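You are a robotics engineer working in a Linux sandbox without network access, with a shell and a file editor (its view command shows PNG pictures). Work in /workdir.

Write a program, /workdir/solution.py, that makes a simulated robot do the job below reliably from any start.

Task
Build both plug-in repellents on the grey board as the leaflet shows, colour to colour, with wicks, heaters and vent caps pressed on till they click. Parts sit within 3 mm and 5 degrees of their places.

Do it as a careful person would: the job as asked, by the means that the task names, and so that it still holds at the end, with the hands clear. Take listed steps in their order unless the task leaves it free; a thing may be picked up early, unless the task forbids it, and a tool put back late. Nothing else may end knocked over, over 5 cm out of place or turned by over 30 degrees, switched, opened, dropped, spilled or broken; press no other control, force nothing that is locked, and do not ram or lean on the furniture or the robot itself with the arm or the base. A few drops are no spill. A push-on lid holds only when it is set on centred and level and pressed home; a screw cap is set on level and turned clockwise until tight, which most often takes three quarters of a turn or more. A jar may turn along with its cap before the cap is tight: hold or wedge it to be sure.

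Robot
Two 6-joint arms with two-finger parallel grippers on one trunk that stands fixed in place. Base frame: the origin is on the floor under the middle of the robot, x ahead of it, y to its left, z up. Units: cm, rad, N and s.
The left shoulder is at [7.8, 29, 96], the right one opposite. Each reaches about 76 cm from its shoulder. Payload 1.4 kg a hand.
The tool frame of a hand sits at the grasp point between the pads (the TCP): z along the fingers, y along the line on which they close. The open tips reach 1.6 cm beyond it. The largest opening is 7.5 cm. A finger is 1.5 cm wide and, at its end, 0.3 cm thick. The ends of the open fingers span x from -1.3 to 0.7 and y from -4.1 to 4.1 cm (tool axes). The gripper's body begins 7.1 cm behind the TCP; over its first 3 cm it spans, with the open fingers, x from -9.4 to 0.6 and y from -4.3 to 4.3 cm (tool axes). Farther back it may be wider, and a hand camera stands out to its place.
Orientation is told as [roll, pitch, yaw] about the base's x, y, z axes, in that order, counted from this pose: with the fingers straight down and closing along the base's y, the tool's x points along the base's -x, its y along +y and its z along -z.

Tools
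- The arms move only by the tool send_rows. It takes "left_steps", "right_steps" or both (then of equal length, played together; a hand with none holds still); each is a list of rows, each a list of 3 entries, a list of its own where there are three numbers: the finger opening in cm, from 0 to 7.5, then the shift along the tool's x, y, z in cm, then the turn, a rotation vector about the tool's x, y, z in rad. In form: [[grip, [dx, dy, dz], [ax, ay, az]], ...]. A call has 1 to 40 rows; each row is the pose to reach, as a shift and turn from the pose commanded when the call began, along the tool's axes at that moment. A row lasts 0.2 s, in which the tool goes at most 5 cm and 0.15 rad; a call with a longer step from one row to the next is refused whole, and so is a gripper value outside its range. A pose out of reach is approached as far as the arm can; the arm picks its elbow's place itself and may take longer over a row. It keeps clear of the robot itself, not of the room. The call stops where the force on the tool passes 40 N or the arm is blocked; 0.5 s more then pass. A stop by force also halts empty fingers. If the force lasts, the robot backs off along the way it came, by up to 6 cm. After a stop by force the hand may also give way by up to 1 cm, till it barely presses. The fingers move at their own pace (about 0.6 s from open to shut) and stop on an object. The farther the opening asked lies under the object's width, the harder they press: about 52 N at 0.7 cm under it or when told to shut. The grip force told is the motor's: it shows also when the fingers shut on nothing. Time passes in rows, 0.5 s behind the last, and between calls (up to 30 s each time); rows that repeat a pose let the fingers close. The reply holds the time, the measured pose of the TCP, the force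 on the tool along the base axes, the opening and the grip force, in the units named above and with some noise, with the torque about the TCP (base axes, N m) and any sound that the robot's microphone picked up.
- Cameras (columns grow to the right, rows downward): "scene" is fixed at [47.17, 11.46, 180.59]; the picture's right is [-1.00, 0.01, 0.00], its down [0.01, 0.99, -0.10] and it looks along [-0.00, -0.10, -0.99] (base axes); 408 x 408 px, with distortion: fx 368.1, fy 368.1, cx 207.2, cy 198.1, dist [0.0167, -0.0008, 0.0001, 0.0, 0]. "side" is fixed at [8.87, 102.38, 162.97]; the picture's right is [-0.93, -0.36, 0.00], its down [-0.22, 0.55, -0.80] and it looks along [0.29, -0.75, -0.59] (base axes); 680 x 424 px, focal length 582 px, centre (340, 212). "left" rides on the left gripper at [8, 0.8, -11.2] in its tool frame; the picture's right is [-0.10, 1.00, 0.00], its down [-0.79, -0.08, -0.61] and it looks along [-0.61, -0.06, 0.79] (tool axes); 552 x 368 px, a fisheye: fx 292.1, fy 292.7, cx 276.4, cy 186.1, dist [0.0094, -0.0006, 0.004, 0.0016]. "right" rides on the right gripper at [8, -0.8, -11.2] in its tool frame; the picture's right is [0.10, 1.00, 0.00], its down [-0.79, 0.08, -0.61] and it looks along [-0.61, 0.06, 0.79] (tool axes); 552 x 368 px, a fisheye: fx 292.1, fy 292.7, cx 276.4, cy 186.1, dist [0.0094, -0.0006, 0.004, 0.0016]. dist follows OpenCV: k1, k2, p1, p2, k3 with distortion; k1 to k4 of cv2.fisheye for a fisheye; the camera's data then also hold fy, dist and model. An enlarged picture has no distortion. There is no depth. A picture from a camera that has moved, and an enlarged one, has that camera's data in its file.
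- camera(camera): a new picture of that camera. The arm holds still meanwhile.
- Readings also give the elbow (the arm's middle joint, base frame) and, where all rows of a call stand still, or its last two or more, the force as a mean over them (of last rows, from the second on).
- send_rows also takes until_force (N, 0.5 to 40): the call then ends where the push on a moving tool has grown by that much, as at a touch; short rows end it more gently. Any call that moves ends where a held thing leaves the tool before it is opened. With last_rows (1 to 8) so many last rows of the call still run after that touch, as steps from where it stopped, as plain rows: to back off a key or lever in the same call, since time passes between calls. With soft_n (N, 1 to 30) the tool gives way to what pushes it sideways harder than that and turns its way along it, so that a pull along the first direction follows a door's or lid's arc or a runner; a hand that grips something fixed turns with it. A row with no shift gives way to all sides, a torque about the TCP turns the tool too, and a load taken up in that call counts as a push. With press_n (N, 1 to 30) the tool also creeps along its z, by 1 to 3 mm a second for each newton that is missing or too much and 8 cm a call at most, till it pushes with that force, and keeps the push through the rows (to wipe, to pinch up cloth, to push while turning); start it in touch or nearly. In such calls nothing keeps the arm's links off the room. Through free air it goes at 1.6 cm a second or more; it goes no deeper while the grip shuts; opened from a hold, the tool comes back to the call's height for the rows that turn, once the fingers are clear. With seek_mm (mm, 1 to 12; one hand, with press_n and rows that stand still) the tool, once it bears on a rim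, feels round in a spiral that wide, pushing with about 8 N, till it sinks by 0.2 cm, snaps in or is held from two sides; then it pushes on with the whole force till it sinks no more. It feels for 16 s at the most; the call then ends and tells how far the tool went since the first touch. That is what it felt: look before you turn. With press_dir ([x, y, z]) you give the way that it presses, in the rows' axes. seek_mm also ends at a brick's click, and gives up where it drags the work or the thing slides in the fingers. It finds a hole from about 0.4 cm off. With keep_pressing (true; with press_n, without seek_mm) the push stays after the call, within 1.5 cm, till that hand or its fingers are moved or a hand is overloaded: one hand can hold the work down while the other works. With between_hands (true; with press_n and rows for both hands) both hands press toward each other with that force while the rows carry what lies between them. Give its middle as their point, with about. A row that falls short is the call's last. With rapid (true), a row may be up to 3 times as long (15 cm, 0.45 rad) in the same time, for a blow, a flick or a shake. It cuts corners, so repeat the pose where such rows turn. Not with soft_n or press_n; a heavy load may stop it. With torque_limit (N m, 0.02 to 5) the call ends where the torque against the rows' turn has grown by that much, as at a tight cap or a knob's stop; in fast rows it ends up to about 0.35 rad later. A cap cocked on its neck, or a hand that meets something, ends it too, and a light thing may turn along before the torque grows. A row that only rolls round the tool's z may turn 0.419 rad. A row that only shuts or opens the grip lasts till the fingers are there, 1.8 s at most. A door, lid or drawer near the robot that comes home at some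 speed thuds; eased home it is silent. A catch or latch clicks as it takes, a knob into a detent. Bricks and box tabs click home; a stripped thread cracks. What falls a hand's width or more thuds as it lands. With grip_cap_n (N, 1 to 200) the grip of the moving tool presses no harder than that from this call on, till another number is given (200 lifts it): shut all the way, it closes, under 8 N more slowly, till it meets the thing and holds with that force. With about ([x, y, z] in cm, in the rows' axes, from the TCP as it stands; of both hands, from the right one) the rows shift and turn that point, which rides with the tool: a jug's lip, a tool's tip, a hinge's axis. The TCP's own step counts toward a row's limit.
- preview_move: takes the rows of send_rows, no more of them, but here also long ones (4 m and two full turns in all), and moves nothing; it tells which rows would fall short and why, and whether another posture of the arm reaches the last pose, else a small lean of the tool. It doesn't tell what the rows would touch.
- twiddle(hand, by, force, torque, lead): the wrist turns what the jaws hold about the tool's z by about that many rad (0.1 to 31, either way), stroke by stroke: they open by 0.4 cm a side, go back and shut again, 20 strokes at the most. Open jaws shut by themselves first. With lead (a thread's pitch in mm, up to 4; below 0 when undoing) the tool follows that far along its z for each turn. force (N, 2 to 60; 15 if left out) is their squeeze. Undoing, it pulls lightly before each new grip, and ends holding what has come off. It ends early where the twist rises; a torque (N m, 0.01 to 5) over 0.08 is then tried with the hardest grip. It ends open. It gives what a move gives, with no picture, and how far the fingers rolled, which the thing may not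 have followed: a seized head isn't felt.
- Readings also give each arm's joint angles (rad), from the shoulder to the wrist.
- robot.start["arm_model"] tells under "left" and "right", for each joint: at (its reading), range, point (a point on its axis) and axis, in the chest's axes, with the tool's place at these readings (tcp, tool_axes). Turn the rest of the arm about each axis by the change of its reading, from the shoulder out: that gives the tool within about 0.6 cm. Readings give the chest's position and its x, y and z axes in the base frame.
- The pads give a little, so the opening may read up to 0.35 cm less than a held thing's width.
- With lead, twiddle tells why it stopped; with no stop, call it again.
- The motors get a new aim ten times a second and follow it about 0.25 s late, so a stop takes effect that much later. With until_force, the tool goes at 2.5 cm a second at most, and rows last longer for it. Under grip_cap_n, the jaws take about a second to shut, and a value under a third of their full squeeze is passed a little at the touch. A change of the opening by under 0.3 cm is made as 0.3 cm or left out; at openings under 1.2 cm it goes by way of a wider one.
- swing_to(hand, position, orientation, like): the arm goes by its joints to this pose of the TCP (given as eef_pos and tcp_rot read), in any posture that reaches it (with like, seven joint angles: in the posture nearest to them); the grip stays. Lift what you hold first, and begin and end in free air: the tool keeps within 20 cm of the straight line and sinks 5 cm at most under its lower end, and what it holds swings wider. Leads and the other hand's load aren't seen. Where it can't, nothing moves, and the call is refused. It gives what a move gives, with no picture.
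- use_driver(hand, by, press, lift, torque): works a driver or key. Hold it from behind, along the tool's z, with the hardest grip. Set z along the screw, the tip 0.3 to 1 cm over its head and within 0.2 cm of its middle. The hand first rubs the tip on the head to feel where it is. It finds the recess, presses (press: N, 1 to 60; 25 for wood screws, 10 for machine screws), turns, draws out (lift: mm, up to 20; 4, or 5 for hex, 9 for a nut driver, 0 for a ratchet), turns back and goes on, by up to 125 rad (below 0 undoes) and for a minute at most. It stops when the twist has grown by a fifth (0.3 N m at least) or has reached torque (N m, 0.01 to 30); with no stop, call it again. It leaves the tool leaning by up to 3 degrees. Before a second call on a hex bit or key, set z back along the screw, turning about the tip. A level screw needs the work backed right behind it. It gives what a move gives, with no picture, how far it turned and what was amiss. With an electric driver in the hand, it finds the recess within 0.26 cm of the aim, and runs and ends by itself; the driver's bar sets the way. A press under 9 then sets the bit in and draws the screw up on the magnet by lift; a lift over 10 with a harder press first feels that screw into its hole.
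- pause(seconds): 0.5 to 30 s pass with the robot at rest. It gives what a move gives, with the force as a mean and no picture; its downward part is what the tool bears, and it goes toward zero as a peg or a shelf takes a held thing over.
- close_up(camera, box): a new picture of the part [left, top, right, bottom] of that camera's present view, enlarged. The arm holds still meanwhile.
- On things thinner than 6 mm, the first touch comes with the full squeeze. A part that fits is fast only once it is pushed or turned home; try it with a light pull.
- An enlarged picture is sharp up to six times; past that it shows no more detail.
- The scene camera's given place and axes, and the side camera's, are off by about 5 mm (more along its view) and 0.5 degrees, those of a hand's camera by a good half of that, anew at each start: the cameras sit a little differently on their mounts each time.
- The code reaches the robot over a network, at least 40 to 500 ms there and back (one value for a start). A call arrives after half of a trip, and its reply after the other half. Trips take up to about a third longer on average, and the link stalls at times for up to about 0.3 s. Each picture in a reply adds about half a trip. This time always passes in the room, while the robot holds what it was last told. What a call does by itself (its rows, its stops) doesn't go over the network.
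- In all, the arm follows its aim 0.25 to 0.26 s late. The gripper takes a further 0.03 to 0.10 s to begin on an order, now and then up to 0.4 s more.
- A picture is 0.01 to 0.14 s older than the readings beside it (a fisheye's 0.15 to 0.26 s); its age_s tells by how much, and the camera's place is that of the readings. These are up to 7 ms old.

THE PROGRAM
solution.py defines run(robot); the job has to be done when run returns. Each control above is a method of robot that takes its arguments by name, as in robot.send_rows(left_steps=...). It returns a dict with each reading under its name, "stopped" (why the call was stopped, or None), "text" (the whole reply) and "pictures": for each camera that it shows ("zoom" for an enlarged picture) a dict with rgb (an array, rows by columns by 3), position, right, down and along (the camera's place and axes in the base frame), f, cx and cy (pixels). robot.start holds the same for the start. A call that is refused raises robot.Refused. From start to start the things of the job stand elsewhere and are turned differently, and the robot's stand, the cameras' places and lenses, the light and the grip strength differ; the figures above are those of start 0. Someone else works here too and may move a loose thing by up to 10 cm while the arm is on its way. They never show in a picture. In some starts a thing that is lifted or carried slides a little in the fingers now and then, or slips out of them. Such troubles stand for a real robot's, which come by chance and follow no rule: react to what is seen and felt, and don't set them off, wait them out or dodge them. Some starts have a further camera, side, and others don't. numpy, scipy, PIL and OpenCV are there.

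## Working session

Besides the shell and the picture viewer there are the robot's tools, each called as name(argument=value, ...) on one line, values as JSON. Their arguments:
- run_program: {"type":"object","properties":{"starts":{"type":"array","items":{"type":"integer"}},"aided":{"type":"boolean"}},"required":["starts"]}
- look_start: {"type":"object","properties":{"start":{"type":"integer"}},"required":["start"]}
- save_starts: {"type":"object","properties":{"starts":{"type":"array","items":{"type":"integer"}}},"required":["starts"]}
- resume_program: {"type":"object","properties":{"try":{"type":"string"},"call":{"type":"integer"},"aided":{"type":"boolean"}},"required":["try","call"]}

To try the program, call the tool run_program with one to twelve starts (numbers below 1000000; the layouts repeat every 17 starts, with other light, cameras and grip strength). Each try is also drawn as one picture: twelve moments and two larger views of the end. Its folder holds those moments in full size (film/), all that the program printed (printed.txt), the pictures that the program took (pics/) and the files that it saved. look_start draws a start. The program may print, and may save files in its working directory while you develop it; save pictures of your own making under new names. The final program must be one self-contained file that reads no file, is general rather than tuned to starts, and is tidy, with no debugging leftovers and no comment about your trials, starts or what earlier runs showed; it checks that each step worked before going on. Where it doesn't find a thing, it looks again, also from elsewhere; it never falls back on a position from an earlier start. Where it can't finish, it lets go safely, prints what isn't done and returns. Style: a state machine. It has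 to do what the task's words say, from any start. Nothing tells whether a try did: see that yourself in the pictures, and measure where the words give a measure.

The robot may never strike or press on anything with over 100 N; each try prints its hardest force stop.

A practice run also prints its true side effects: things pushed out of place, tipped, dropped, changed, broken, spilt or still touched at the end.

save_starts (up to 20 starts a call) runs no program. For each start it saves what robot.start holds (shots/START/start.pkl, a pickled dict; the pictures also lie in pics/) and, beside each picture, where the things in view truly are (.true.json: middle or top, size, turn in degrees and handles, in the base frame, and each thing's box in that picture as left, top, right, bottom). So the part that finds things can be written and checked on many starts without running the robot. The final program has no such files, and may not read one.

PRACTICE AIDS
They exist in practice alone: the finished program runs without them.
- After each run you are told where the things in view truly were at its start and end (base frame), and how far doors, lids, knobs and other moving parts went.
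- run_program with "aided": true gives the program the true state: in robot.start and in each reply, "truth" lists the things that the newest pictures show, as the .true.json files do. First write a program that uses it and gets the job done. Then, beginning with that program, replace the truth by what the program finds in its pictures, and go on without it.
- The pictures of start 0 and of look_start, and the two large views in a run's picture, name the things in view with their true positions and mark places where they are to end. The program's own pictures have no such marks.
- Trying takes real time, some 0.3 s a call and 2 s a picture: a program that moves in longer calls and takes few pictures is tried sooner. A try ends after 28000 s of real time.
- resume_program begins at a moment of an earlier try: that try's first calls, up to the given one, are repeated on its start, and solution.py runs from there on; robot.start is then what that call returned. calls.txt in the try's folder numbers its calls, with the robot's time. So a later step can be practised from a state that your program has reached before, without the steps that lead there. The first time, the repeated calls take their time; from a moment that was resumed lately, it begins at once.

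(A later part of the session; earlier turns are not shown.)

```bash
cd /workdir && cat src/f_plan.py
```

```text
# ---------------------------------------------------------------- planning grips and ways

HOVER, REGRASP_COST, LEAST_MARGIN, MOST_SHOVE, PARTS = 5.5, 3.5, 0.0, 3.5, np.linspace(0, 1, 6)
Move = collections.namedtuple("Move", "cost arm grip start goal seated awkwardness")
Drag = collections.namedtuple("Drag", "cost arm moved tool shift")


def clearances(things, points, margins):
    """The distance of each point from the table and the things, in multiples of its margin."""
    flat, margins = points.reshape(-1, 3), np.broadcast_to(margins, points.shape[:-1]).ravel()
    distance = flat[:, 2] - TABLE_Z
    for thing in things:
        corners = thing.points
        near = np.flatnonzero(flat[:, 2] < corners[:, 2].max() + 3 * margins)
        beyond = np.abs(flat[near, :2] - (corners.max(0) + corners.min(0))[:2] / 2) - np.ptp(corners, axis=0)[:2] / 2
        near = near[beyond.max(1) < 3 * margins[near] + 0.5]
        distance[near] = np.minimum(distance[near], thing.distance(flat[near]))
    return (distance / margins).reshape(points.shape[:-1])


def hand_room(things, arm, tools, gap, slack=0.0):
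    """Room (1 is just enough) about the finger ends, and about the rest of the hand and arm, at each tool pose."""
    cloud = hand_cloud(round(gap, 1), OUTWARD[arm.hand])
    size = np.linalg.norm(cloud * [1, 0, 1], axis=1)
    room = clearances(things, placed(tools, cloud), 0.06 + 0.07 * size + slack)
    links = clearances(things, arm_points(arm.hand, arm.joints(tools)[0]), 5.0 + slack)
    return room[..., size < 3.5].min(-1), np.minimum(room[..., size >= 3.5].min(-1), links.min(-1) ** 3)


def backed(tools, distance):
    """Tool poses drawn back from a grip: upwards, but in the plane of the pads."""
    across = tools[..., :3, 1]
    return shifted(tools, distance * unit(Z - across * across[..., 2:]))


def is_steep(tools):
    return (tools[..., 2, 2] < -0.4) & (np.abs(tools[..., 2, 1]) < 0.72)


def posture_costs(arm, tools, rise, least=LEAST_MARGIN):
    """How awkward each tool pose is for the arm, there and rise above it; infinite where it can't be had.

    Poses like those in which something went wrong count as awkward."""
    q, margin = arm.joints(tools)
    margin = np.minimum(margin, arm.joints(shifted(tools, Z * rise))[1])
    cost = 0.012 / np.maximum(margin, 0.03) ** 2 + 100 * np.maximum(0.03 - margin, 0) + q[..., 4:] ** 2 @ [0.5, 0.1]
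    cost += 6 * tools[..., 2, 1] ** 2 + 2 * (1 + tools[..., 2, 2]) ** 2
    for mishap in arm.mishaps:
        cost += 2 * np.exp(-(((tools - mishap) / [0.45, 0.45, 0.45, 8]) ** 2).sum((-1, -2)))
    outer = (placed(tools, np.array([HAND_CAMERA, (-10, 0, -6.4)]))[..., 2] - [1.0, 0.0]).min(-1)
    return np.where((margin > least) & (outer > TABLE_Z + 0.8), cost, np.inf)


def room_costs(things, arm, tools, gap, rise, least=0.5):
    """How cramped each tool pose is, and the way up from it. With less than enough room it is a last resort."""
    way = np.stack([backed(tools, part * rise) for part in (0, 0.25, 0.6, 1)], -3)
    ends, rest = (room.min(-1) for room in hand_room(things, arm, way, gap))
    room = np.minimum(ends, rest)
    cost = 0.7 * np.exp(1 - ends) + 2 * np.exp(1.5 * (1 - rest)) + (room < 1) * (6 + 20 * (1 - room))
    return np.where(room >= least, cost, np.inf)


def view_costs(things, tools, point):
    """How poorly the hand's camera sees a point from each tool pose: from too low, or past something."""
    rays = unit(placed(tools, HAND_CAMERA[None]) - point)
    others = [thing for thing in things if thing.distance(point[None])[0] > 0]
    hidden = clearances(others, point + rays * np.c_[[2, 3.5, 5, 7, 9]], 0.3).min(-1) < 1
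    return 4 * np.maximum(1 - rays[..., 0, 2] / 0.5, 0) ** 2 + 2.0 * hidden


def is_usable(things, arm, tool, gap, planned):
    """Whether a tool pose will do in place of the planned one, now that the hand's camera has seen the place."""
    cost, before = posture_costs(arm, np.array([tool, planned]), 2.0, 0.004)
    return cost < before + 6 and room_costs(things, arm, tool, gap, 2.0, 0.25) < np.inf


def rate_grips(things, arms, kind, frame, grips, rise=HOVER, at_seat=False, checked=True):
    """For a thing at frame: the cost of each grip for each arm, and the spin of the thing that has this cost.

    The hand comes from rise above the grip. At a seat its last look is from just above, and counts the more."""
    level = -math.atan2(frame[2, 0], frame[2, 1]) + np.pi / 2 if abs(frame[2, 2]) < 0.7 else 0.0
    frames = np.array([frame @ spin(Z * (level + angle))
                       for angle in (np.radians(np.arange(0, 360, 10)) if kind.turned else [0.0])])
    tools = frames[:, None] @ np.array([row.tool for row in grips])
    gaps, steep = np.array([row.gap for row in grips]), is_steep(tools)
    costs = np.full((len(arms), *steep.shape), np.inf)
    for arm, cost in zip(arms, costs):
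        cost[steep] = posture_costs(arm, tools[steep], rise)
        chosen = np.isfinite(cost)
        eyes = shifted(tools[chosen], Z * (1.0 if at_seat else HOVER))
        cost[chosen] += (1 + at_seat) * view_costs(things * checked, eyes, apply(frame, kind.middle))
        for gap in np.unique(gaps) if checked else ():
            chosen = np.isfinite(cost) & (gaps == gap)
            if chosen.any():
                cost[chosen] += room_costs(things, arm, tools[chosen], gap, rise)
    return costs.min(1), frames[costs.argmin(1)]


def plan_move(things, arms, part, seat, rests, held=None, direct=True):
    """The first move on the cheapest way of the part to its seat, with up to two stops at rests for a new grip.

    held is (arm, grip) when the part is in a hand already; without direct, the first move ends at a rest."""
    kind, way = part.kind, SEATS[part.kind.name]
    others = [thing for thing in things if thing is not part]
    grips = kind.grips + ([held[1]] if held else [])
    own = np.array([row.cost for row in grips])
    if held:
        start = np.full((len(arms), len(grips)), np.inf)
        start[arms.index(held[0]), -1] = 0.0
    else:
        start, start_frames = rate_grips(things, arms, kind, part.pose, grips)
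    if not np.isfinite(start).any():
        return None
    goal, goal_frames = rate_grips(others, arms, kind, shifted(seat, Z * way.lowest), grips, way.clear - way.lowest, True)
    goal += [0.0 if way.lowest else 0.8 * math.acos(-row.tool[2, 2]) ** 2 for row in grips]
    tables, checked = np.full((1, *goal.shape), np.inf), {}
    if rests and (not direct or (start + own + goal).min() > 2 * REGRASP_COST):
        tables = np.array([rate_grips(others, arms, kind, rest, grips, checked=False)[0] + 0.5 + cost for rest, cost in rests])
    for _ in range(60):
        # carry[n]: the cost from each grip on, with n stops at the most; onward[n]: the same from each rest on.
        carry, onward, ends = [own + goal], [], [goal, goal if direct else goal + np.inf]
        for end in ends:
            onward.append(REGRASP_COST + (tables + carry[-1]).min((1, 2)))
            carry.append(own + np.minimum(end, (tables + onward[-1][:, None, None]).min(0)))
        total = start + carry[-1]
        first = choice = np.unravel_index(total.argmin(), total.shape)
        if not np.isfinite(total[first]):
            return None
        chain = []
        for depth in (1, 0):
            if (own + ends[depth])[choice] <= carry[depth + 1][choice]:
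                break
            chain.append((tables[:, choice[0], choice[1]] + onward[depth]).argmin())
            choice = np.unravel_index((tables[chain[-1]] + carry[depth]).argmin(), total.shape)
        if all(index in checked for index in chain):
            frame = checked[chain[0]][first] if chain else shifted(goal_frames[first], -Z * way.lowest)
            return Move(total[first], arms[first[0]], grips[first[1]], None if held else start_frames[first], frame,
                        not chain, start[first])
        for index in set(chain) - set(checked):
            rest, cost = rests[index]
            tables[index], checked[index] = rate_grips(others + [Thing(kind, rest)], arms, kind, rest, grips)
            tables[index] += cost
    return None


def way_through(hand, corners, step=1.0):
    """Tool poses along a way through rows of joint angles, step rows of top speed apart and easing at the ends."""
    knots = np.linspace(0, len(corners) - 1, 30 * len(corners) - 29)
    rows = np.stack([np.interp(knots, np.arange(len(corners)), column) for column in np.transpose(corners)], 1)
    tools = forward(hand, rows)
    shifts = np.linalg.norm(np.diff(tools[:, :3, 3], axis=0), axis=1)
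    turns = Rotation.from_matrix(tools[1:, :3, :3] @ tools[:-1, :3, :3].transpose(0, 2, 1)).magnitude()
    length = np.r_[0, np.cumsum(np.max([shifts / 4.2, turns / 0.135, np.abs(np.diff(rows, axis=0)).max(1) / 0.2], 0))]
    count = int(length[-1] / step) + 3
    speed = np.minimum(np.minimum(np.arange(count), np.arange(count)[::-1]) * 0.4 + 0.35, 1)
    marks = np.cumsum(speed) / speed.sum() * length[-1]
    return forward(hand, np.stack([np.interp(marks, length, column) for column in rows.T], 1))


def drawn_back(hand, q, rise, pull):
    """The posture with the wrist higher by rise and nearer by pull, as far as the joints allow."""
    joint = arm_points(hand, q)[2] - BASE[hand]
    reach = math.hypot(*joint[:2]) - SHOULDER
    place = np.array([max(reach - pull, min(reach, 16.0)), joint[2] + rise])
    shoulder, elbow = bend_to(*place * min(1, max(UPPER + FORE - 1.5, math.hypot(reach, joint[2])) / math.hypot(*place)))
    pitch = np.clip(q[1:4].sum() - shoulder - elbow, min(q[3], LOW[3] + 0.12), max(q[3], HIGH[3] - 0.12))
    return np.array([q[0], shoulder, elbow, pitch, *q[4:]])


def plan_way(things, arm, start, end, gaps, load=None):
    """The corners of a clear way between two postures.

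    gaps is the fingers' opening at first and from then on; load holds the points of a held part, in the tool frame."""
    ends, best = arm.as_true(forward(arm.hand, np.array([start, end]))), (-np.inf, None)
    for rise, pull in sorted(itertools.product((0, 3, 6, 10, 15, 22), (0, 5, 12)), key=lambda row: row[0] + 0.7 * row[1]):
        rises = np.maximum(ends[:, 2, 3].min() + rise - ends[:, 2, 3], 0)
        corners = [start, drawn_back(arm.hand, start, rises[0], pull), drawn_back(arm.hand, end, rises[1], pull), end]
        tools = arm.as_true(way_through(arm.hand, corners, 0.4))
        away = np.linalg.norm(tools[:, None, :3, 3] - ends[:, :3, 3], axis=2).min(1)
        slack = np.minimum(0.3 * away, 1.8)[:, None]
        room = np.minimum(*hand_room(things, arm, tools, gaps[1], slack))
        room[:8] = np.min([room[:8], *hand_room(things, arm, tools[:8], gaps[0], slack[:8])], axis=0)
        if load is not None:
            room = np.minimum(room, clearances(things, placed(tools, load), 0.3 + slack).min(-1))
        worth = room.min() / np.clip(min(room[0], room[-1]), 0.3, 1)
        if worth > 0.95:
            return corners
        best = max(best, (worth, corners), key=lambda row: row[0])
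    return best[1] if best[0] > 0.4 else None


def lowest_tip(axes):
    """The middle of the lowest edge of the finger ends, in the tool frame."""
    return np.array([TIP_FRONT if axes[2, 0] < 0 else TIP_BACK, -0.28 * np.clip(3 * axes[2, 1], -1, 1), TIP])


def tip_pose(point, axes):
    return pose(point, axes) @ pose(-lowest_tip(axes))


def plan_press(things, arms, part, busy):
    """The arm and tool pose that push most nearly straight down on a part with the finger ends.

    The busy arm is favoured, and so are fingers that close along the lean of a wick."""
    way = SEATS[part.kind.name]
    point, best = apply(part.pose, way.press_point), (np.inf, None, None)
    tools = np.array([tip_pose(point, hand_axes(heading, tilt)) for heading in np.radians(np.arange(0, 360, 10))
                      for tilt in np.radians(np.arange(3, 52, 3))])
    for arm in arms:
        cost = posture_costs(arm, tools, 3.0) + 1000 * (part.kind is WICK) * np.cross(tools[:, :3, 1], part.pose[:3, 2] * [1, 1, 0])[:, 2] ** 2
        chosen = np.flatnonzero(np.isfinite(cost))
        if len(chosen):
            joint = arm_points(arm.hand, arm.joints(tools[chosen])[0])[:, 2] - point
            cost = cost[chosen] + 12 * np.hypot(joint[:, 0], joint[:, 1]) / joint[:, 2] - (2.0 if arm is busy else 0)
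            cost += room_costs(things, arm, shifted(tools[chosen], Z * 0.45), way.press_gap + 0.6, 3.0)
            best = min(best, (cost.min(), arm, tools[chosen[cost.argmin()]]), key=lambda row: row[0])
    return best[1:]


def is_free(things, moved, shift):
    """Whether the moved things can slide by shift without coming nearer than a finger's width to the others."""
    points = np.vstack([thing.points for thing in moved]) + Z
    room = clearances([thing for thing in things if thing not in moved], points + np.outer(PARTS, shift)[:, None], 0.9)
    return room.min() > min(room[0].min() - 0.3, 1)


def grip_cost_after(things, arms, part, moved, shift):
    after = {thing: Thing(thing.kind, shifted(thing.pose, shift)) if thing in moved else thing for thing in things}
    return rate_grips(list(after.values()), arms, part.kind, after[part].pose, part.kind.grips)[0].min()


def sliding_cost(things, arm, tool, gap, shift):
    tools = tool + np.array([pose(part * shift) - np.eye(4) for part in PARTS])
    return (0.3 * posture_costs(arm, tools, 3.0, -0.08) + room_costs(things, arm, tools, gap, 3.0)).max()


def hooks(things, arms, part):
    """The ways to draw a cap that lies flat to where it can be gripped, with a finger's corner in its hole."""
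    others = [thing for thing in things if thing is not part]
    arm = min(arms, key=lambda arm: np.linalg.norm(part.middle - BASE[arm.hand]))
    inward = unit((BASE[arm.hand] - part.middle) * [1, 1, 0])
    spot, bearing = part.middle + 0.85 * Z + 0.3 * inward, math.atan2(-inward[1], -inward[0])
    angles = np.radians(list(itertools.product(range(-18, 19, 6), range(5, 72, 2), range(-100, 101, 10))))
    tools = np.array([tip_pose(spot, hand_axes(bearing + heading, tilt) @ turn(Z * roll)) for heading, tilt, roll in angles])
    bluntness = 5 * (0.7 - np.abs(tools[:, 2, :2]).min(1))
    costs = bluntness + 0.3 * posture_costs(arm, tools, 3.0, -0.08)
    costs[costs < np.inf] += room_costs(others, arm, tools[costs < np.inf], 0.0, 3.0)
    for angle, length in itertools.product(np.radians(range(-80, 81, 20)), (5, 8, 11, 14)):
        shift = length * turn(Z * angle) @ inward
        if is_free(things, [part], shift):
            onward = 0.15 * length + angle ** 2 + 2 * grip_cost_after(things, arms, part, [part], shift)
            for index in np.argsort(costs)[:12]:
                cost = onward + bluntness[index] + sliding_cost(others, arm, tools[index], 0.0, shift)
                yield Drag(cost, arm, [part], tools[index], shift)


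def shoves(things, arms, part):
    """The ways to slide a block, and what stands on it, a little aside if it keeps the hand from the part."""
    for block in things:
        if block.kind is BLOCK and block.distance(part.points).min() < 9 and not rests_on(part, block):
            moved = [block] + [thing for thing in things if rests_on(thing, block)]
            costs = rate_grips(things, arms, BLOCK, block.pose, BLOCK.grips)[0]
            index, choice = np.unravel_index(costs.argmin(), costs.shape)
            arm, tool = arms[index], block.pose @ BLOCK.grips[choice].tool
            others = [thing for thing in things if thing not in moved]
            for angle in np.radians(range(0, 360, 45)):
                shift = block.first_place + MOST_SHOVE * block.pose[:3, :3] @ turn(Z * angle) @ X - block.middle
                if is_free(things, moved, shift):
                    cost = costs.min() + sliding_cost(others, arm, tool, 7.5, shift)
                    yield Drag(2 + cost + grip_cost_after(things, arms, part, moved, shift), arm, moved, tool, shift)


def plan_drag(things, arms, part, overhang):
    """The best way to bring a part within the hand's reach by sliding it, or what is in the way, on the table."""
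    drags = list(shoves(things, arms, part))
    if part.kind.name == "cap" and is_spinless(part.kind, part.pose):
        drags += hooks(things, arms, part)
    drags = [drag for drag in drags if drag.cost < np.inf
             and overhang(drag.moved[0].middle + drag.shift) < max(overhang(drag.moved[0].middle), 0) + 1]
    return min(drags, key=lambda drag: drag.cost, default=None)
```

```bash
cd /workdir && cat src/g_arm.py src/h_room.py
```

```text
# ---------------------------------------------------------------- the cameras and the arms

GRIP_FORCE = 30
BACKDROP = Shape().block(CORNERS * [400, 400, 1] + [-200, -200, 30], "unknown")


class Trouble(Exception):
    """A step did not work out; the job looks at the table anew."""


def tucked(heading):
    return np.array([heading, -0.38, 1.66, 1.35, 0.0, 0.0])


def square_box(pixels, lens, least):
    """The smallest square about the pixels that lies in the camera's picture."""
    size = np.array(np.shape(lens["rgb"])[1::-1])
    low, high = np.clip(pixels.min(0), 0, size), np.clip(pixels.max(0), 0, size)
    side = min(max(*(high - low), least), *size)
    corner = np.clip((low + high - side) / 2, 0, size - side)
    return [int(value) for value in (*corner, *(corner + side))]


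def around(point, radius):
    return point + radius * np.r_[np.eye(3), -np.eye(3)]


class FixedCamera:
    def __init__(self, robot, name):
        self.robot, self.name, self.lens = robot, name, robot.start["pictures"][name]

    def overview(self):
        picture = dict(self.robot.camera(camera=self.name)["pictures"][self.name])
        if np.any(picture.get("dist", 0)):
            matrix = np.array([[picture["f"], 0, picture["cx"]], [0, picture["f"], picture["cy"]], [0, 0, 1.0]])
            picture["rgb"] = cv2.undistort(np.ascontiguousarray(picture["rgb"]), matrix, np.array(picture["dist"], float))
        return View(picture)

    def look(self, points):
        """An enlarged picture that takes in these points."""
        box = square_box(View(self.lens).project(points), self.lens, 60)
        return View(self.robot.close_up(camera=self.name, box=box)["pictures"]["zoom"])


class Arm(Limb):
    """Each call asks for the step from the pose as read to the wanted one, which takes out the joints' sag."""

    def __init__(self, robot, hand):
        super().__init__(hand)
        self.robot, self.lens = robot, robot.start["pictures"][hand]
        self.reply, self.read = robot.start, tool_pose(robot.start, hand)
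        self.given_mount = self.mount = inv(self.read) @ View(self.lens).camera
        self.gap, self.mount_share, self.parked, self.clicked = 7.5, 0.65, False, False
        self.part = self.grip = None

    @property
    def tool(self):
        return self.as_true(self.read)

    @property
    def opening(self):
        return self.reply[self.hand + "_finger_gap"]

    @property
    def force(self):
        return np.array(self.reply.get(self.hand + "_mean force", self.reply[self.hand + "_wrist_force"]))

    @property
    def fingers(self):
        return fingers_shape(round(self.opening, 2)), self.tool

    def believe(self, tool):
        self.learn(self.read, tool)
        self.take_along()

    def take_along(self):
        if self.part:
            self.part.pose = self.tool @ inv(self.grip.tool)

    # ------------------------------------------------------------ moving

    def step(self, steps, **options):
        """One call through steps in the tool's frame. Gives why it stopped early, if it did."""
        rows = [[float(self.gap), step[:3, 3].tolist(), turn_of(step).tolist()] for step in steps]
        before, self.reply = self.opening, self.robot.send_rows(**{self.hand + "_steps": rows}, **options)
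        self.read = tool_pose(self.reply, self.hand)
        self.take_along()
        heard = str(self.reply.get("heard"))
        self.clicked = (self.clicked or "snap" in heard or "click" in heard) and "pop" not in heard
        if self.part and (self.opening < before - 0.4 or "left the tool" in str(self.reply["stopped"])):
            raise Trouble(f"the {self.part.kind.name} slipped in the fingers")
        return self.reply["stopped"]

    def send(self, tools, **options):
        return self.step(inv(self.read) @ self.as_read(tools), **options)

    def line(self, *stops, pace=1.5, **options):
        """Straight moves from pose to pose, at pace cm a row."""
        tools = [self.tool]
        for end in stops:
            start = tools[-1]
            count = int(max(distance_between(start, end) / pace, angle_between(start, end) / 0.07)) + 1
            tools += [between(start, end, (row + 1) / count) for row in range(count)]
        return self.send(tools[1:41], **options)

    def settle(self, tool, tolerance, tries=3):
        """Moves till the readings agree with the pose."""
        for _ in range(tries):
            if distance_between(tool, self.tool) < tolerance and angle_between(tool, self.tool) < 0.015:
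                break
            self.line(tool)

    def follow(self, corners):
        reads = way_through(self.hand, corners)
        for first in range(0, len(reads) - 1, 39):
            if self.step(inv(self.read) @ reads[first:first + 40]):
                raise Trouble(f"the {self.hand} arm was stopped on its way: {self.reply['stopped']}")
        if distance_between(self.read, reads[-1]) > 4 or angle_between(self.read, reads[-1]) > 0.2:
            raise Trouble(f"the {self.hand} arm fell short")

    def way(self, things, start, end):
        load = apply(inv(self.grip.tool), self.part.kind.cloud) if self.part else None
        corners = plan_way([thing for thing in things if thing is not self.part], self, start, end,
                           (self.opening, self.opening if self.part else self.gap), load)
        if corners is None:
            self.mishaps.append(self.as_true(forward(self.hand, end)))
            raise Trouble(f"the {self.hand} arm has no clear way")
        return corners

    def travel(self, things, tool):
        """Goes to a pose by a clear way. From the parking place it swings round tucked in, over what isn't surveyed."""
        here, end = self.joints(self.tool)[0], self.joints(tool)[0]
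        corners = [here, *self.way(things, tucked(end[0]), end)] if self.parked else self.way(things, here, end)
        self.parked = False
        self.follow(corners)

    def park(self, things):
        """Tucks the arm in and swings it out to the side, clear of the table and of the cameras' view."""
        if not self.parked:
            here = self.joints(self.tool)[0]
            self.follow(self.way(things, here, tucked(here[0])) + [tucked(OUTWARD[self.hand] * np.pi / 2)])
            self.parked = True

    def swing(self, heading):
        """Turns the tucked arm, high over everything, with the fingers wide open."""
        self.gap, self.parked = 7.5, False
        self.follow([self.joints(self.tool)[0], tucked(heading)])

    def touch(self, force, tools):
        """Goes through the poses while creeping down to bear on something with this force."""
        return self.send(tools, press_n=force, press_dir=(-self.read[2, :3]).tolist())

    def push(self, point, forces):
        """Pushes straight down with a point of the tool, harder and harder till something clicks, and eases off."""
        total = np.eye(4)
        for force in forces:
            if self.clicked:
                break
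            step = yielding(self.hand, self.read, apply(self.read, point), self.force - Z * force)
            if self.step([between(np.eye(4), step, part) for part in (0.25, 0.5, 0.75, 1, 1, 1)]):
                return
            note("push", force, self.force, self.tool[:3, 3], self.clicked)  # DEV
            total = total @ step
        if forces:
            self.step([between(np.eye(4), inv(total), part) for part in (0.25, 0.5, 0.75, 1)])

    # ------------------------------------------------------------ gripping

    def set_gap(self, gap, **options):
        self.gap = gap
        self.send([self.tool], **options)

    def grasp(self, part, grip):
        """Shuts the fingers on a part. If they catch on something wider, they try again a little higher."""
        self.set_gap(0.0, grip_cap_n=GRIP_FORCE)
        if self.opening > grip.width + 0.3:
            note("too wide", self.opening)  # DEV
            self.let_go(grip.gap)
            self.line(shifted(self.tool, Z * 0.3), pace=0.2)
            self.set_gap(0.0)
        note("gripped", self.opening, self.reply[self.hand + "_grip_force"], (inv(part.pose @ grip.tool) @ self.tool)[:3, 3])  # DEV
        part.handled = True
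        if not -0.5 < self.opening - grip.width < 0.3:
            self.let_go(grip.gap)
            raise Trouble(f"the fingers missed the {part.kind.name}")
        self.part, self.grip = part, grip

    def still_holds(self):
        """Lets the fingers come to rest, and tells whether they have anything left between them."""
        part, self.part = self.part, None
        self.set_gap(0.0)
        self.part = part if self.opening > 0.25 else None
        return self.part is not None

    def let_go(self, gap):
        self.part = None
        for _ in range(3):
            self.set_gap(gap)
            if self.opening > gap - 0.6:
                return
        raise Trouble(f"the {self.hand} hand does not open")

    # ------------------------------------------------------------ seeing

    def zoom(self, pixels, least):
        picture = self.robot.close_up(camera=self.hand, box=square_box(pixels, self.lens, least))["pictures"]["zoom"]
        self.read = View(picture).camera @ inv(self.given_mount)
        self.take_along()
        return View(picture, self.tool @ self.mount)

    def overview(self):
        return self.zoom(np.array([[self.lens["cx"], self.lens["cy"]]]), np.inf)

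    def look(self, points):
        """An enlarged picture of the hand's camera that takes in these points."""
        local = apply(inv(self.tool @ self.mount), points)
        angle = np.arctan2(np.hypot(local[:, 0], local[:, 1]), local[:, 2])
        return self.zoom(unit(local[:, :2]) * angle[:, None] * self.lens["f"] + [self.lens["cx"], self.lens["cy"]], 100)

    def calibrate(self):
        """Finds where the camera truly sits, from the open fingers in its picture."""
        ends = [(x, y * (self.opening / 2 + 1.5), z) for y in (-1, 1) for x, z in ((1, 3), (-2, -2))]
        view = self.look(apply(self.tool, ends))
        (shape, tool), axes, behind = self.fingers, view.camera[:3, :3], [(BACKDROP, view.camera)]
        starts = [slide(view, shape, shifted(tool, farther * axes[:, 2]), behind, 0.8, 0.08)[1]
                  for farther in (0, 0.6, -0.6, 1.2, -1.2)]
        share, seen = best_of(refine(view, shape, start, behind, tool, springs((0.3, 0.3, 0.7), 0.005, axes),
                                     (0.3, 0.2, 0.12, 0.08, 0.05)) for start in starts)
        if share > self.mount_share:
            self.mount, self.mount_share = inv(seen) @ view.camera, share
        note("mount", round(share, 2), (self.mount - self.given_mount)[:3, 3])  # DEV


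# ---------------------------------------------------------------- what stands where

LEAST_SCORE = {"board": 0.45, "leaflet": 0.45, "block": 0.5, "heater": 0.45, "cap": 0.5, "bottle": 0.42, "wick": 0.6}
REST_COSTS = {"bottle": (0.0, 0.7), "wick": (0.0,), "heater": (1.0, 6.0), "cap": (0.0, 0.7)}
STOCK = [(BOARD, 1), (LEAFLET, 1), (BLOCK, 2), *[(kind, 1) for kind in (*HEATER.values(), *CAP.values())],
         (BOTTLE, 2), (WICK, 2)]


def both_ways(kind, frame, standing=False):
    """The pose, and for a turned part that lies on its side, or else stands, also the pose end for end."""
    other = frame @ pose(kind.middle) @ spin(X * np.pi) @ pose(-kind.middle)
    return [frame, other] if kind.turned and (standing or abs(frame[2, 2]) < 0.7) else [frame]


def tipped(kind, frame, tilt):
    return nudged(frame, np.r_[0, 0, 0, tilt], apply(frame, kind.middle))


def lowered(things, kind, frame):
    """The pose let down, from a little above, till it bears on the table or on a thing that it more than grazes."""
    points, graze = apply(frame, kind.cloud), 0.4
    drops = np.linspace(2.0, TABLE_Z - points[:, 2].min(), 60)
    inside = np.zeros((len(drops), len(points)), bool)
    for thing in things:
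        if thing.distance(points).min() < kind.radius:
            sunk = points + np.outer(drops - graze, Z)[:, None]
            inside |= thing.distance(sunk.reshape(-1, 3)).reshape(inside.shape) < -graze
    return shifted(frame, Z * drops[np.r_[(inside & ~inside[0]).any(1)[1:], True].argmax()])


def settled(things, kind, frame):
    """The lowest of the poses that a thing can tip to on what is under it."""
    tilts = grid(*[np.linspace(-0.4, 0.4, 9)] * 2).reshape(-1, 2)
    frames = [lowered(things, kind, tipped(kind, frame, (*tilt, 0))) for tilt in tilts]
    return frames[np.argmin([apply(frame, kind.middle)[2] for frame in frames] + 0.3 * np.abs(tilts).sum(1))]


def levelled(kind, frame):
    """The pose tipped into one of the thing's rests, if it is near to one."""
    ups = [rest[2, :3] for rest in kind.rests]
    ups = [np.r_[unit(frame[2, :2]) * np.hypot(*up[:2]), up[2]] for up in ups] if kind.turned else ups
    up = frame[:3, :3] @ max(ups, key=lambda up: up @ frame[2, :3])
    return tipped(kind, frame, np.cross(up, Z)) if up[2] > math.cos(0.11) else frame


class Room:
    """The model of the table and what is on it."""

    def __init__(self, robot):
        self.things, self.spots, self.mounted = [Thing(ROBOT, np.eye(4))], np.zeros((0, 2)), {}
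        self.lost, self.refuted = set(), []
        self.cameras = [FixedCamera(robot, name) for name in ("scene", "side") if name in robot.start["pictures"]]

    def all(self, kind):
        return [thing for thing in self.things if thing.kind is kind]

    def without(self, *left_out):
        return [thing for thing in self.things if thing not in left_out]

    @property
    def board(self):
        return self.all(BOARD)[0]

    def mount(self, part, frame):
        """Notes that a part sits on the board, and so goes wherever that goes."""
        part.pose, self.mounted[part] = frame, inv(self.board.pose) @ frame

    def loose(self, *left_out):
        return [thing for thing in self.without(*left_out, *self.mounted) if thing.kind not in (ROBOT, LEAFLET, WALL)]

    def missing(self):
        return [kind for kind, count in STOCK if len(self.all(kind)) < count]

    def forget(self, thing):
        """Drops a thing from the model. A part that is lost may turn up anywhere, and lie any way."""
        self.things.remove(thing)
        self.mounted.pop(thing, None)
        if thing.kind.name in SEATS:
            self.lost.add(thing.kind)

    def refute(self, thing):
        """Forgets a thing that a hand's camera didn't find, and trusts what looks like it at that place the less."""
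        self.forget(thing)
        self.refuted.append(thing)

    def confirm(self, camera, paints, kind, frame, known, any_way=False):
        """Looks closely at a likely pose. Gives how sure it is and the true pose, or None if no such thing is there."""
        middle, grain = apply(frame, kind.middle), max(kind.radius / 14, 0.3)
        if kind is not LEAFLET:
            paints = Paints(camera.look(around(middle, kind.radius + 3.5)), paints.table)
        starts, foot, found = both_ways(kind, frame), (*middle[:2], floor_of(kind, frame)), []
        starts += [paints.match_rest(kind, rest, foot, 3.0, known)[1] for rest in kind.rests if any_way]
        for start in starts:
            score, frame = paints.polish(kind, start, 2.5, known)
            frame = settled(known, kind, frame) if any_way and score > LEAST_SCORE[kind.name] else frame
            share, frame = refine(paints.view, kind.shape, frame, [thing.body for thing in known], frame,
                                  springs((grain, grain, 0.01), (0.001, 0.001, 0.1)), grain * np.array([1.5, 1, 0.6, 0.4]))
            note("confirm", kind.name, round(score, 2), round(share, 2), apply(frame, kind.middle), frame[2, :3])  # DEV
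            if score > LEAST_SCORE[kind.name] and share > 0.25:
                found.append((score + 0.5 * share, frame))
        return best_of(found) if found else (0.0, None)

    def candidates(self, camera, paints, kind):
        """Lists of (score, pose) for a kind of thing, from its likeliest places and rests to the less likely ones."""
        if kind.name == "heater":
            yield sorted((paints.polish(kind, block.pose @ spin(Z * angle) @ HEATER_ON_BLOCK, 2, self.things)
                          for block in self.all(BLOCK) for angle in (0, np.pi)), key=lambda row: -row[0])
        yield paints.search(kind, kind.rests[:1], self.things)
        if kind.rests[1:]:
            yield paints.search(kind, kind.rests[1:], self.things)
        if kind in self.lost:
            for below, height in ((BOARD, PLATE_TOP), (BOARD, RING_TOP), (BLOCK, BLOCK_TOP), (BOARD, STRIP_TOP)):
                for thing in self.all(below):
                    close = Paints(camera.look(around(thing.middle, below.radius + 3)), paints.table)
                    yield close.search(kind, kind.rests, self.things, TABLE_Z + height)

    def is_vacant(self, kind, frame):
        return all(thing.distance(apply(frame, kind.cloud)).min() > -1.2 and np.linalg.norm(thing.middle - apply(frame, kind.middle)) > 1.5
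                   for thing in self.all(kind))

    def finds(self, camera, paints, kind, count):
        """Poses of things of a kind, as they are found. For a lost part the unsure ones come last, the best first."""
        is_lost, unsure = kind in self.lost, []
        for found in self.candidates(camera, paints, kind):
            for score, frame in found[:count + 2]:
                if score > 0.8 * LEAST_SCORE[kind.name] and self.is_vacant(kind, frame):
                    worth, frame = self.confirm(camera, paints, kind, frame, self.things, is_lost)
                    if frame is not None:
                        worth -= 0.15 * sum(thing.distance(apply(frame, kind.middle)[None])[0] < 1.5
                                           for thing in self.refuted if thing.kind is kind)
                        if is_lost and worth < 1.05:
                            unsure.append((worth, frame))
                        else:
                            yield frame
        for worth, frame in sorted(unsure, key=lambda row: -row[0]):
            if worth > LEAST_SCORE[kind.name] + 0.28 and self.is_vacant(kind, frame):
                yield frame

    def search(self, camera, paints):
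        for kind, count in STOCK:
            for frame in itertools.islice(self.finds(camera, paints, kind, count), count - len(self.all(kind))):
                self.things.append(Thing(kind, frame, kind in self.lost))
            if kind is BOARD and self.all(BOARD):
                for part, frame in self.mounted.items():
                    part.pose = self.board.pose @ frame
        for leaflet in self.all(LEAFLET) if not self.all(WALL) else ():
            heading = spin(Z * paints.table_heading(math.atan2(leaflet.pose[1, 1], leaflet.pose[0, 1])))
            self.things.append(Thing(WALL, pose(leaflet.pose[:3, 3] * [1, 1, 0]) @ heading @ pose(X * WALL_BEHIND_LEAFLET)))

    def check(self, camera, paints, thing):
        """Follows a known thing that may have shifted a little, and forgets it if it is gone."""
        others = self.without(thing, *[other for other in self.loose() if other.handled and rests_on(other, thing)])
        score, frame = paints.polish(thing.kind, thing.pose, 2.5, others)
        moved = np.linalg.norm(apply(frame, thing.kind.cloud) - thing.points, axis=1).max() > 0.7 + 0.05 * thing.kind.radius
        if score < 0.8 * LEAST_SCORE[thing.kind.name]:
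            frame = None
        elif moved or thing.handled:
            frame = self.confirm(camera, paints, thing.kind, frame, others)[1]
        else:
            frame = thing.pose
        note("check", thing.kind.name, round(score, 2), "gone" if frame is None else (frame - thing.pose)[:3, 3])  # DEV
        if frame is None:
            self.forget(thing)
        else:
            thing.pose, thing.handled = frame, False

    def survey(self, held):
        """Brings the model up to date from the fixed cameras."""
        for camera in self.cameras:
            paints = Paints(camera.overview())
            if camera is self.cameras[0]:
                for thing in self.loose(*held):
                    self.check(camera, paints, thing)
                spots = grid(*[np.arange(low, high, 2.5) for low, high in WORK_AREA.T]).reshape(-1, 2)
                self.spots = spots[paints.bare(spots, 5.5)]
            self.search(camera, paints)
            if not self.missing():
                break

    def is_disturbed(self):
        """Whether bare table shows where a loose thing should be."""
        places = np.array([thing.middle[:2] for thing in self.loose()])
        return Paints(self.cameras[0].overview()).bare(places, 1.5).any()

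    def overhang(self, point):
        """How far a point lies beyond the roomy places of the table."""
        return (ConvexHull(self.spots).equations @ [*point[:2], 1]).max() if len(self.spots) > 10 else 0.0

    def free_spots(self, part):
        """Some places, well apart, to set the part down on: roomy, in easy reach and not far from it."""
        points = on_table(self.spots)
        room = np.min([thing.distance(points + Z * height) for thing in self.without(part) for height in (0.5, 6.0)], axis=0)
        reach = np.min([np.linalg.norm(self.spots - base[:2], axis=1) for base in BASE.values()], axis=0)
        worth = np.minimum(room, 13) - 0.25 * np.abs(reach - 42) - 0.08 * np.linalg.norm(points - part.middle, axis=1)
        worth -= np.maximum(np.linalg.norm(points - self.board.middle, axis=1) - 36, 0)
        spots = []
        for index in np.argsort(-worth):
            if room[index] > part.kind.radius + 1.5 and all(np.linalg.norm(self.spots[index] - spot) > 6 for spot in spots):
                spots.append(self.spots[index])
        return spots[:10]

    def rests(self, part):
        """Poses, with their costs, in which the part can wait for a new grip. A heater stands best on a block."""
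        kind, yaws = part.kind, [spin(Z * angle) for angle in np.radians(np.arange(0, 360, 20))]
        rests = [(pose((*spot, TABLE_Z)) @ yaw @ rest, cost) for spot in self.free_spots(part)
                 for rest, cost in zip(kind.rests, REST_COSTS[kind.name]) for yaw in (yaws[:1] if is_spinless(kind, rest) else yaws)]
        for block, yaw, x, y in itertools.product(self.all(BLOCK) * (kind.name == "heater"), yaws, (-1, 1), (-6.5, -2, 2, 6.5)):
            heater = Thing(kind, block.pose @ pose((x, y, BLOCK_TOP)) @ yaw @ pose(-HEATER_WEIGHT))
            if (block.distance(apply(heater.pose, HEATER_PINS)).min() > 0.7
                    and clearances(self.without(part, block), heater.points, 2.0).min() > 1):
                rests.append((heater.pose, 0.0))
        return rests
```

```bash
cd /workdir && sed -n 1,270p src/i_job.py
```

```text
# ---------------------------------------------------------------- the job

STEPS = {"bottle": {colour: BOTTLE for colour in SIDES}, "wick": {colour: WICK for colour in SIDES},
         "heater": HEATER, "cap": CAP}
PRESS_FORCES, MOST_PRESSES, MOST_EFFORT = (19, 29, 36, 38), 5, 22


def fit(view, kind, frame, others, reach, stiffness):
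    """Finds a thing within reach (cm) of its expected pose in a close view. Gives the share that fits, and the pose."""
    ray, grain, best = apply(frame, kind.middle) - view.camera[:3, 3], 0.15 + 0.03 * kind.radius, (0.0, frame)
    steps = grain * np.array([2, 1.4, 1, 0.6, 0.3, 0.15])
    for farther, yaw in ((0, 0), (0.07, 0), (-0.07, 0), (0, 0.1), (0, -0.1), (0, 0.22), (0, -0.22))[:7 if reach > 2 else 3]:
        start = turned_about(shifted(frame, farther * ray), kind.middle, yaw)
        start = slide(view, kind.shape, start, others, reach, grain)[1]
        best = max(best, refine(view, kind.shape, start, others, frame, stiffness, steps), key=lambda row: row[0])
        if best[0] > 0.7:
            break
    for farther in (0.02, -0.02, 0.035, -0.035):
        if 0.35 < best[0] < 0.82:
            start = slide(view, kind.shape, shifted(best[1], farther * ray), others, 0.3, 0.06)[1]
            best = max(best, refine(view, kind.shape, start, others, frame, stiffness, steps[3:]), key=lambda row: row[0])
    keep(view, [(kind.shape, best[1])], others, kind.name)  # DEV
    return best


def fit_loose(view, kind, frame, others, reach, stiffness):
    """Like fit, for a part that may lie tipped, or the other way round."""
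    across = unit(np.cross(Z, frame[:3, 2])) if abs(frame[2, 2]) < 0.9 else X
    tilts = [0 * Z] + [angle * axis for axis in (across, np.cross(Z, across)) for angle in (0.22, -0.22)]
    best = (0.0, frame)
    for tilt in tilts[:3 if kind.turned and abs(frame[2, 2]) < 0.7 else 5]:
        for start in both_ways(kind, frame, True):
            share, seen = fit(view, kind, tipped(kind, start, tilt), others, reach, stiffness)
            best = best_of([best, (share, seen), fit(view, kind, seen, others, 0.8, stiffness)])
        if best[0] > 0.8:
            break
    return best


def aligned(kind, frame, goal):
    """The goal pose; for a turned part, spun about its axis to lie nearest to frame."""
    if not kind.turned:
        return goal
    relative = inv(goal) @ frame
    return goal @ spin(Z * math.atan2(relative[1, 0] - relative[0, 1], relative[0, 0] + relative[1, 1]))


def misfit(part, seat):
    """How far the part strays sideways from over its seat at the most, and how high over it it is."""
    off = inv(aligned(part.kind, part.pose, seat)) @ part.pose
    return np.linalg.norm((apply(off, part.kind.cloud) - part.kind.cloud)[:, :2], axis=1).max(), off[2, 3]


class Job:
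    """The state machine. Each state is a method that gives the next state."""

    def __init__(self, robot):
        self.room, self.arms = Room(robot), [Arm(robot, hand) for hand in HANDS]
        self.failures = Trouble, robot.Refused, np.linalg.LinAlgError
        self.arm = self.part = self.place = self.move = None
        self.built, self.unheard, self.presses, self.effort, self.is_upset = {}, [], 0, 0, False

    def run(self, state):
        while state:
            note("state", state.__name__)  # DEV
            try:
                state = state()
            except self.failures as trouble:
                print("Trouble:", trouble)
                note("TROUBLE", trouble)  # DEV
                self.effort += 2
                state = self.recover if self.effort < MOST_EFFORT + 8 else self.give_up

    @property
    def way(self):
        return SEATS[self.place[0]]

    def seat(self, name, colour):
        """Where a part belongs. A wick goes by its bottle, which has some play in its ring."""
        seat = self.room.board.pose @ pose((SIDES[colour], RING_Y, SEATS[name].height))
        if name == "wick":
            seat[:2, 3] = apply(self.built["bottle", colour].pose, Z * 5)[:2]
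        return seat

    def take_arm(self, arm):
        for other in self.arms:
            if other is not arm:
                other.park(self.room.things)
        self.arm = arm

    # ------------------------------------------------------------ seeing with the hand's camera

    def bodies_near(self, *left_out):
        tool = self.arm.tool[:3, 3]
        return [self.arm.fingers] + [thing.body for thing in self.room.without(*left_out)
                                     if np.linalg.norm(thing.middle - tool) < 32]

    def sight(self, thing, reach):
        """Corrects the arm's place by a thing that it sees. Gives the picture, which also takes in the current part.

        The heaters and caps that are home have no play, so they count as part of the board."""
        arm, kind = self.arm, copy.copy(thing.kind)
        fixed = [part for (name, _), part in self.built.items() if thing is self.room.board and name in ("heater", "cap")]
        for part in fixed:
            kind.shape = kind.shape.joined(part.kind.shape, (inv(thing.pose) @ part.pose)[:3, 3])
        if arm.mount_share < 0.8 and arm.opening > 2.5 and not arm.part:
            arm.calibrate()
        view = arm.look(np.vstack([thing.points, around(thing.middle, kind.radius * 0.6 + reach), self.part.points]))
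        others, stiffness = self.bodies_near(thing, *fixed), springs(1.5, 0.06)
        is_loose = thing.doubted and kind.name in SEATS
        share, seen = (fit_loose if is_loose else fit)(view, kind, thing.pose, others, reach, stiffness)
        offset = apply(seen, kind.middle) - thing.middle
        note("sight", kind.name, is_loose, round(share, 2), offset, np.degrees(turn_of(seen @ inv(thing.pose))), seen[2, :3])  # DEV
        if share < (0.55 if is_loose else 0.45) or (np.linalg.norm(offset) > 3.6 and not thing.doubted):
            thing.handled = thing.doubted = True
            if is_loose:
                self.room.refute(thing)
            raise Trouble(f"the {kind.name} is not where it was")
        if is_loose:
            arms_share = min(1.5 / np.linalg.norm(offset), 1) * (seen[:3, 2] @ thing.pose[:3, 2] > 0)
            frame = shifted(levelled(kind, seen), -arms_share * offset)
            thing.pose, thing.doubted = lowered(self.room.without(thing), kind, frame), False
        elif thing is not self.room.board:
            thing.pose = turned_about(thing.pose, kind.middle, turn_of(seen @ inv(thing.pose))[2])
        arm.believe(thing.pose @ inv(seen) @ arm.tool)
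        note("  arm", arm.hand, (arm.tool - arm.read)[:3, 3], np.degrees(turn_of(arm.tool @ inv(arm.read))), "q", arm.joints(arm.tool)[0], np.degrees(arm.offsets[3:]))  # DEV
        self.room.all(ROBOT)[0].pose = pose((arm.tool - arm.read)[:3, 3] * [1, 1, 0])
        view.camera = arm.tool @ arm.mount
        return view

    def measure(self, view, starts, stiffness, least=0.45):
        """The pose of the current part as this picture shows it, or else a closer one; None if neither does."""
        part, best = self.part, (least, None)
        for closer in (False, True)[view is None:]:
            view = self.arm.look(around(part.middle, part.kind.radius + 1.0)) if closer else view
            for start in starts:
                share, seen = 0.0, start
                for _ in range(4):
                    before, (share, seen) = seen, fit(view, part.kind, seen, self.bodies_near(part), 1.2, stiffness)
                    if angle_between(before, seen) < 0.04:
                        break
                best = max(best, (share, seen), key=lambda row: row[0])
                note("measure", closer, round(share, 2))  # DEV
                if best[0] > (0.6 if closer else 0.68):
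                    return best[1]
        return best[1]

    def sight_held(self, view=None):
        """Finds how the part sits in the fingers, in which it may have slid or swung."""
        arm = self.arm
        starts = [arm.tool @ spin(Y * pitch) @ inv(arm.grip.tool) for pitch in (0, 0.22, -0.22, 0.45, -0.45)]
        seen = self.measure(view, starts, springs((0.4, 0.1, 0.4), (0.02, 0.12, 0.03), arm.tool[:3, :3]))
        if seen is not None:
            note("held", (apply(seen, self.part.kind.middle) - self.part.middle) @ arm.tool[:3, :3], np.degrees(turn_of(seen @ inv(self.part.pose)) @ arm.tool[:3, :3]))  # DEV
            arm.grip = arm.grip._replace(tool=inv(seen) @ arm.tool)
            arm.take_along()

    def sight_with_bottle(self, bottle):
        """Finds the held wick and the bottle that takes it in one close picture."""
        view = self.arm.look(np.vstack([around(self.part.middle, WICK.radius + 0.8), bottle.points]))
        self.sight_held(view)
        share, seen = fit(view, BOTTLE, bottle.pose, self.bodies_near(bottle), 0.5, springs((0.1, 0.1, 0.01), 0.002))
        note("support", round(share, 2), (seen - bottle.pose)[:3, 3])  # DEV
        if share > 0.45:
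            self.room.mount(bottle, seen)

    def sight_seated(self, reach):
        """Gives the height over its seat of the part that was put there, unless it has gone astray."""
        part, seat = self.part, self.seat(*self.place)
        view = self.sight(self.room.board, reach)
        cocked = [tipped(part.kind, shifted(part.pose, 1.2 * side + 0.5 * Z), 0.3 * np.cross(Z, side)) for side in (X, Y, -X, -Y)]
        seen = self.measure(view, [part.pose, *cocked], springs((0.2, 0.2, 0.6), 0.06), 0.5 if part.kind is WICK else 0.6)
        if seen is not None:
            self.room.mount(part, seen)
        stray, height = misfit(part, seat)
        note("seated", (inv(seat) @ part.pose)[:3, 3], np.degrees(turn_of(inv(aligned(part.kind, part.pose, seat)) @ part.pose)), round(stray, 2))  # DEV
        if not self.arm.clicked and (seen is None or stray > 0.9 or not -0.6 < height < self.way.engaged + 0.2):
            self.unseat(seen is not None)
        return height

    def unseat(self, is_seen=True):
        del self.room.mounted[self.part]
        if not is_seen:
            self.room.forget(self.part)
        raise Trouble(f"the {self.place[0]} does not sit on its place")

    # ------------------------------------------------------------ states: finding and choosing

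    def survey(self):
        self.take_arm(None)
        self.is_upset = False
        self.room.survey([arm.part for arm in self.arms])
        return self.look_around if self.room.missing() else self.choose

    def look_around(self):
        """Searches with the hands' cameras for what the fixed ones don't show."""
        for arm, bearing in itertools.product(self.arms, (0.3, -0.3, -0.9)):
            if self.room.missing() and not any(other.part for other in self.arms):
                self.take_arm(arm)
                arm.swing(OUTWARD[arm.hand] * bearing)
                self.room.search(arm, Paints(arm.overview()))
        return self.choose

    def glance(self):
        return self.survey if self.room.is_disturbed() else self.choose

    def choose(self):
        """Takes the next step of the leaflet, with the part and seat that suit each other best."""
        room, self.effort = self.room, self.effort + 1
        steps = [(name, colour) for name in STEPS for colour in SIDES if (name, colour) not in self.built]
        if not steps or self.effort > MOST_EFFORT or not room.all(BOARD):
            return self.finish
        if self.part in room.mounted and self.place in steps:
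            return self.press
        if any(arm.part for arm in self.arms):
            return self.replan
        options = [(plan_move(room.things, self.arms, part, self.seat(*place), room.rests(part)), part, place)
                   for place in steps if place[0] == steps[0][0]
                   for part in room.all(STEPS[place[0]][place[1]]) if part not in room.mounted]
        if not options:
            raise Trouble(f"no {steps[0][0]} is in sight")

        def total(option):
            move, part, place = option
            rest = [other.cost if other else 100 for other, thing, seat in options if thing is not part and seat != place]
            return min(rest, default=0) + (1.01 * move.cost - 0.5 * (move.arm is self.arm) if move else 101)

        self.move, self.part, self.place = min(options, key=total)
        note("choose", self.place, self.part.middle, [row[0] and round(float(row[0].cost), 1) for row in options], self.move and (self.move.arm.hand, self.move.grip.width, self.move.seated))  # DEV
        self.presses = 0
        return self.fetch if self.move and self.move.awkwardness < 8 else self.make_room

    def replan(self, direct=True):
        """Finds a new way on for the part that is in the hand."""
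        arm = next(arm for arm in self.arms if arm.part)
        self.effort += 1
        self.take_arm(arm)
        move = plan_move(self.room.things, self.arms, self.part, self.seat(*self.place), self.room.rests(self.part),
                         (arm, arm.grip), direct and self.effort < MOST_EFFORT)
        self.move = (move or self.move._replace(goal=self.move.start, seated=False))._replace(start=self.move.start)
        return self.carry

    # ------------------------------------------------------------ states: moving a part

    def hover(self, thing, tool, height, gap):
        """Brings the hand over a tool pose, which turns with the thing as that is seen.

        Gives the pose, or None if the thing turns out to lie in another way."""
        arm, on_thing, up = self.arm, inv(thing.pose) @ tool, thing.pose[2, :3]
        arm.gap = gap
        arm.travel(self.room.things, backed(tool, height))
        for reach in (3.5, 1.0, 1.0):
            self.sight(thing, reach)
            if np.linalg.norm(thing.pose[2, :3] - up) > 0.1 or angle_between(thing.pose @ on_thing, tool) > 0.8:
                return None
            tool = thing.pose @ on_thing
            above = backed(tool, arm.tool[2, 3] - tool[2, 3])
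            if distance_between(above, arm.tool) < 1.0 and angle_between(above, arm.tool) < 0.06:
                break
            arm.line(backed(tool, height - 1))
        return tool

    def reach_down(self, thing, tool):
        arm = self.arm
        arm.line(backed(tool, 3.5), backed(tool, 1.0))
        for _ in range(3):
            stopped = arm.line(tool, pace=0.5, until_force=15)
            if distance_between(tool, arm.tool) < 0.2:
```

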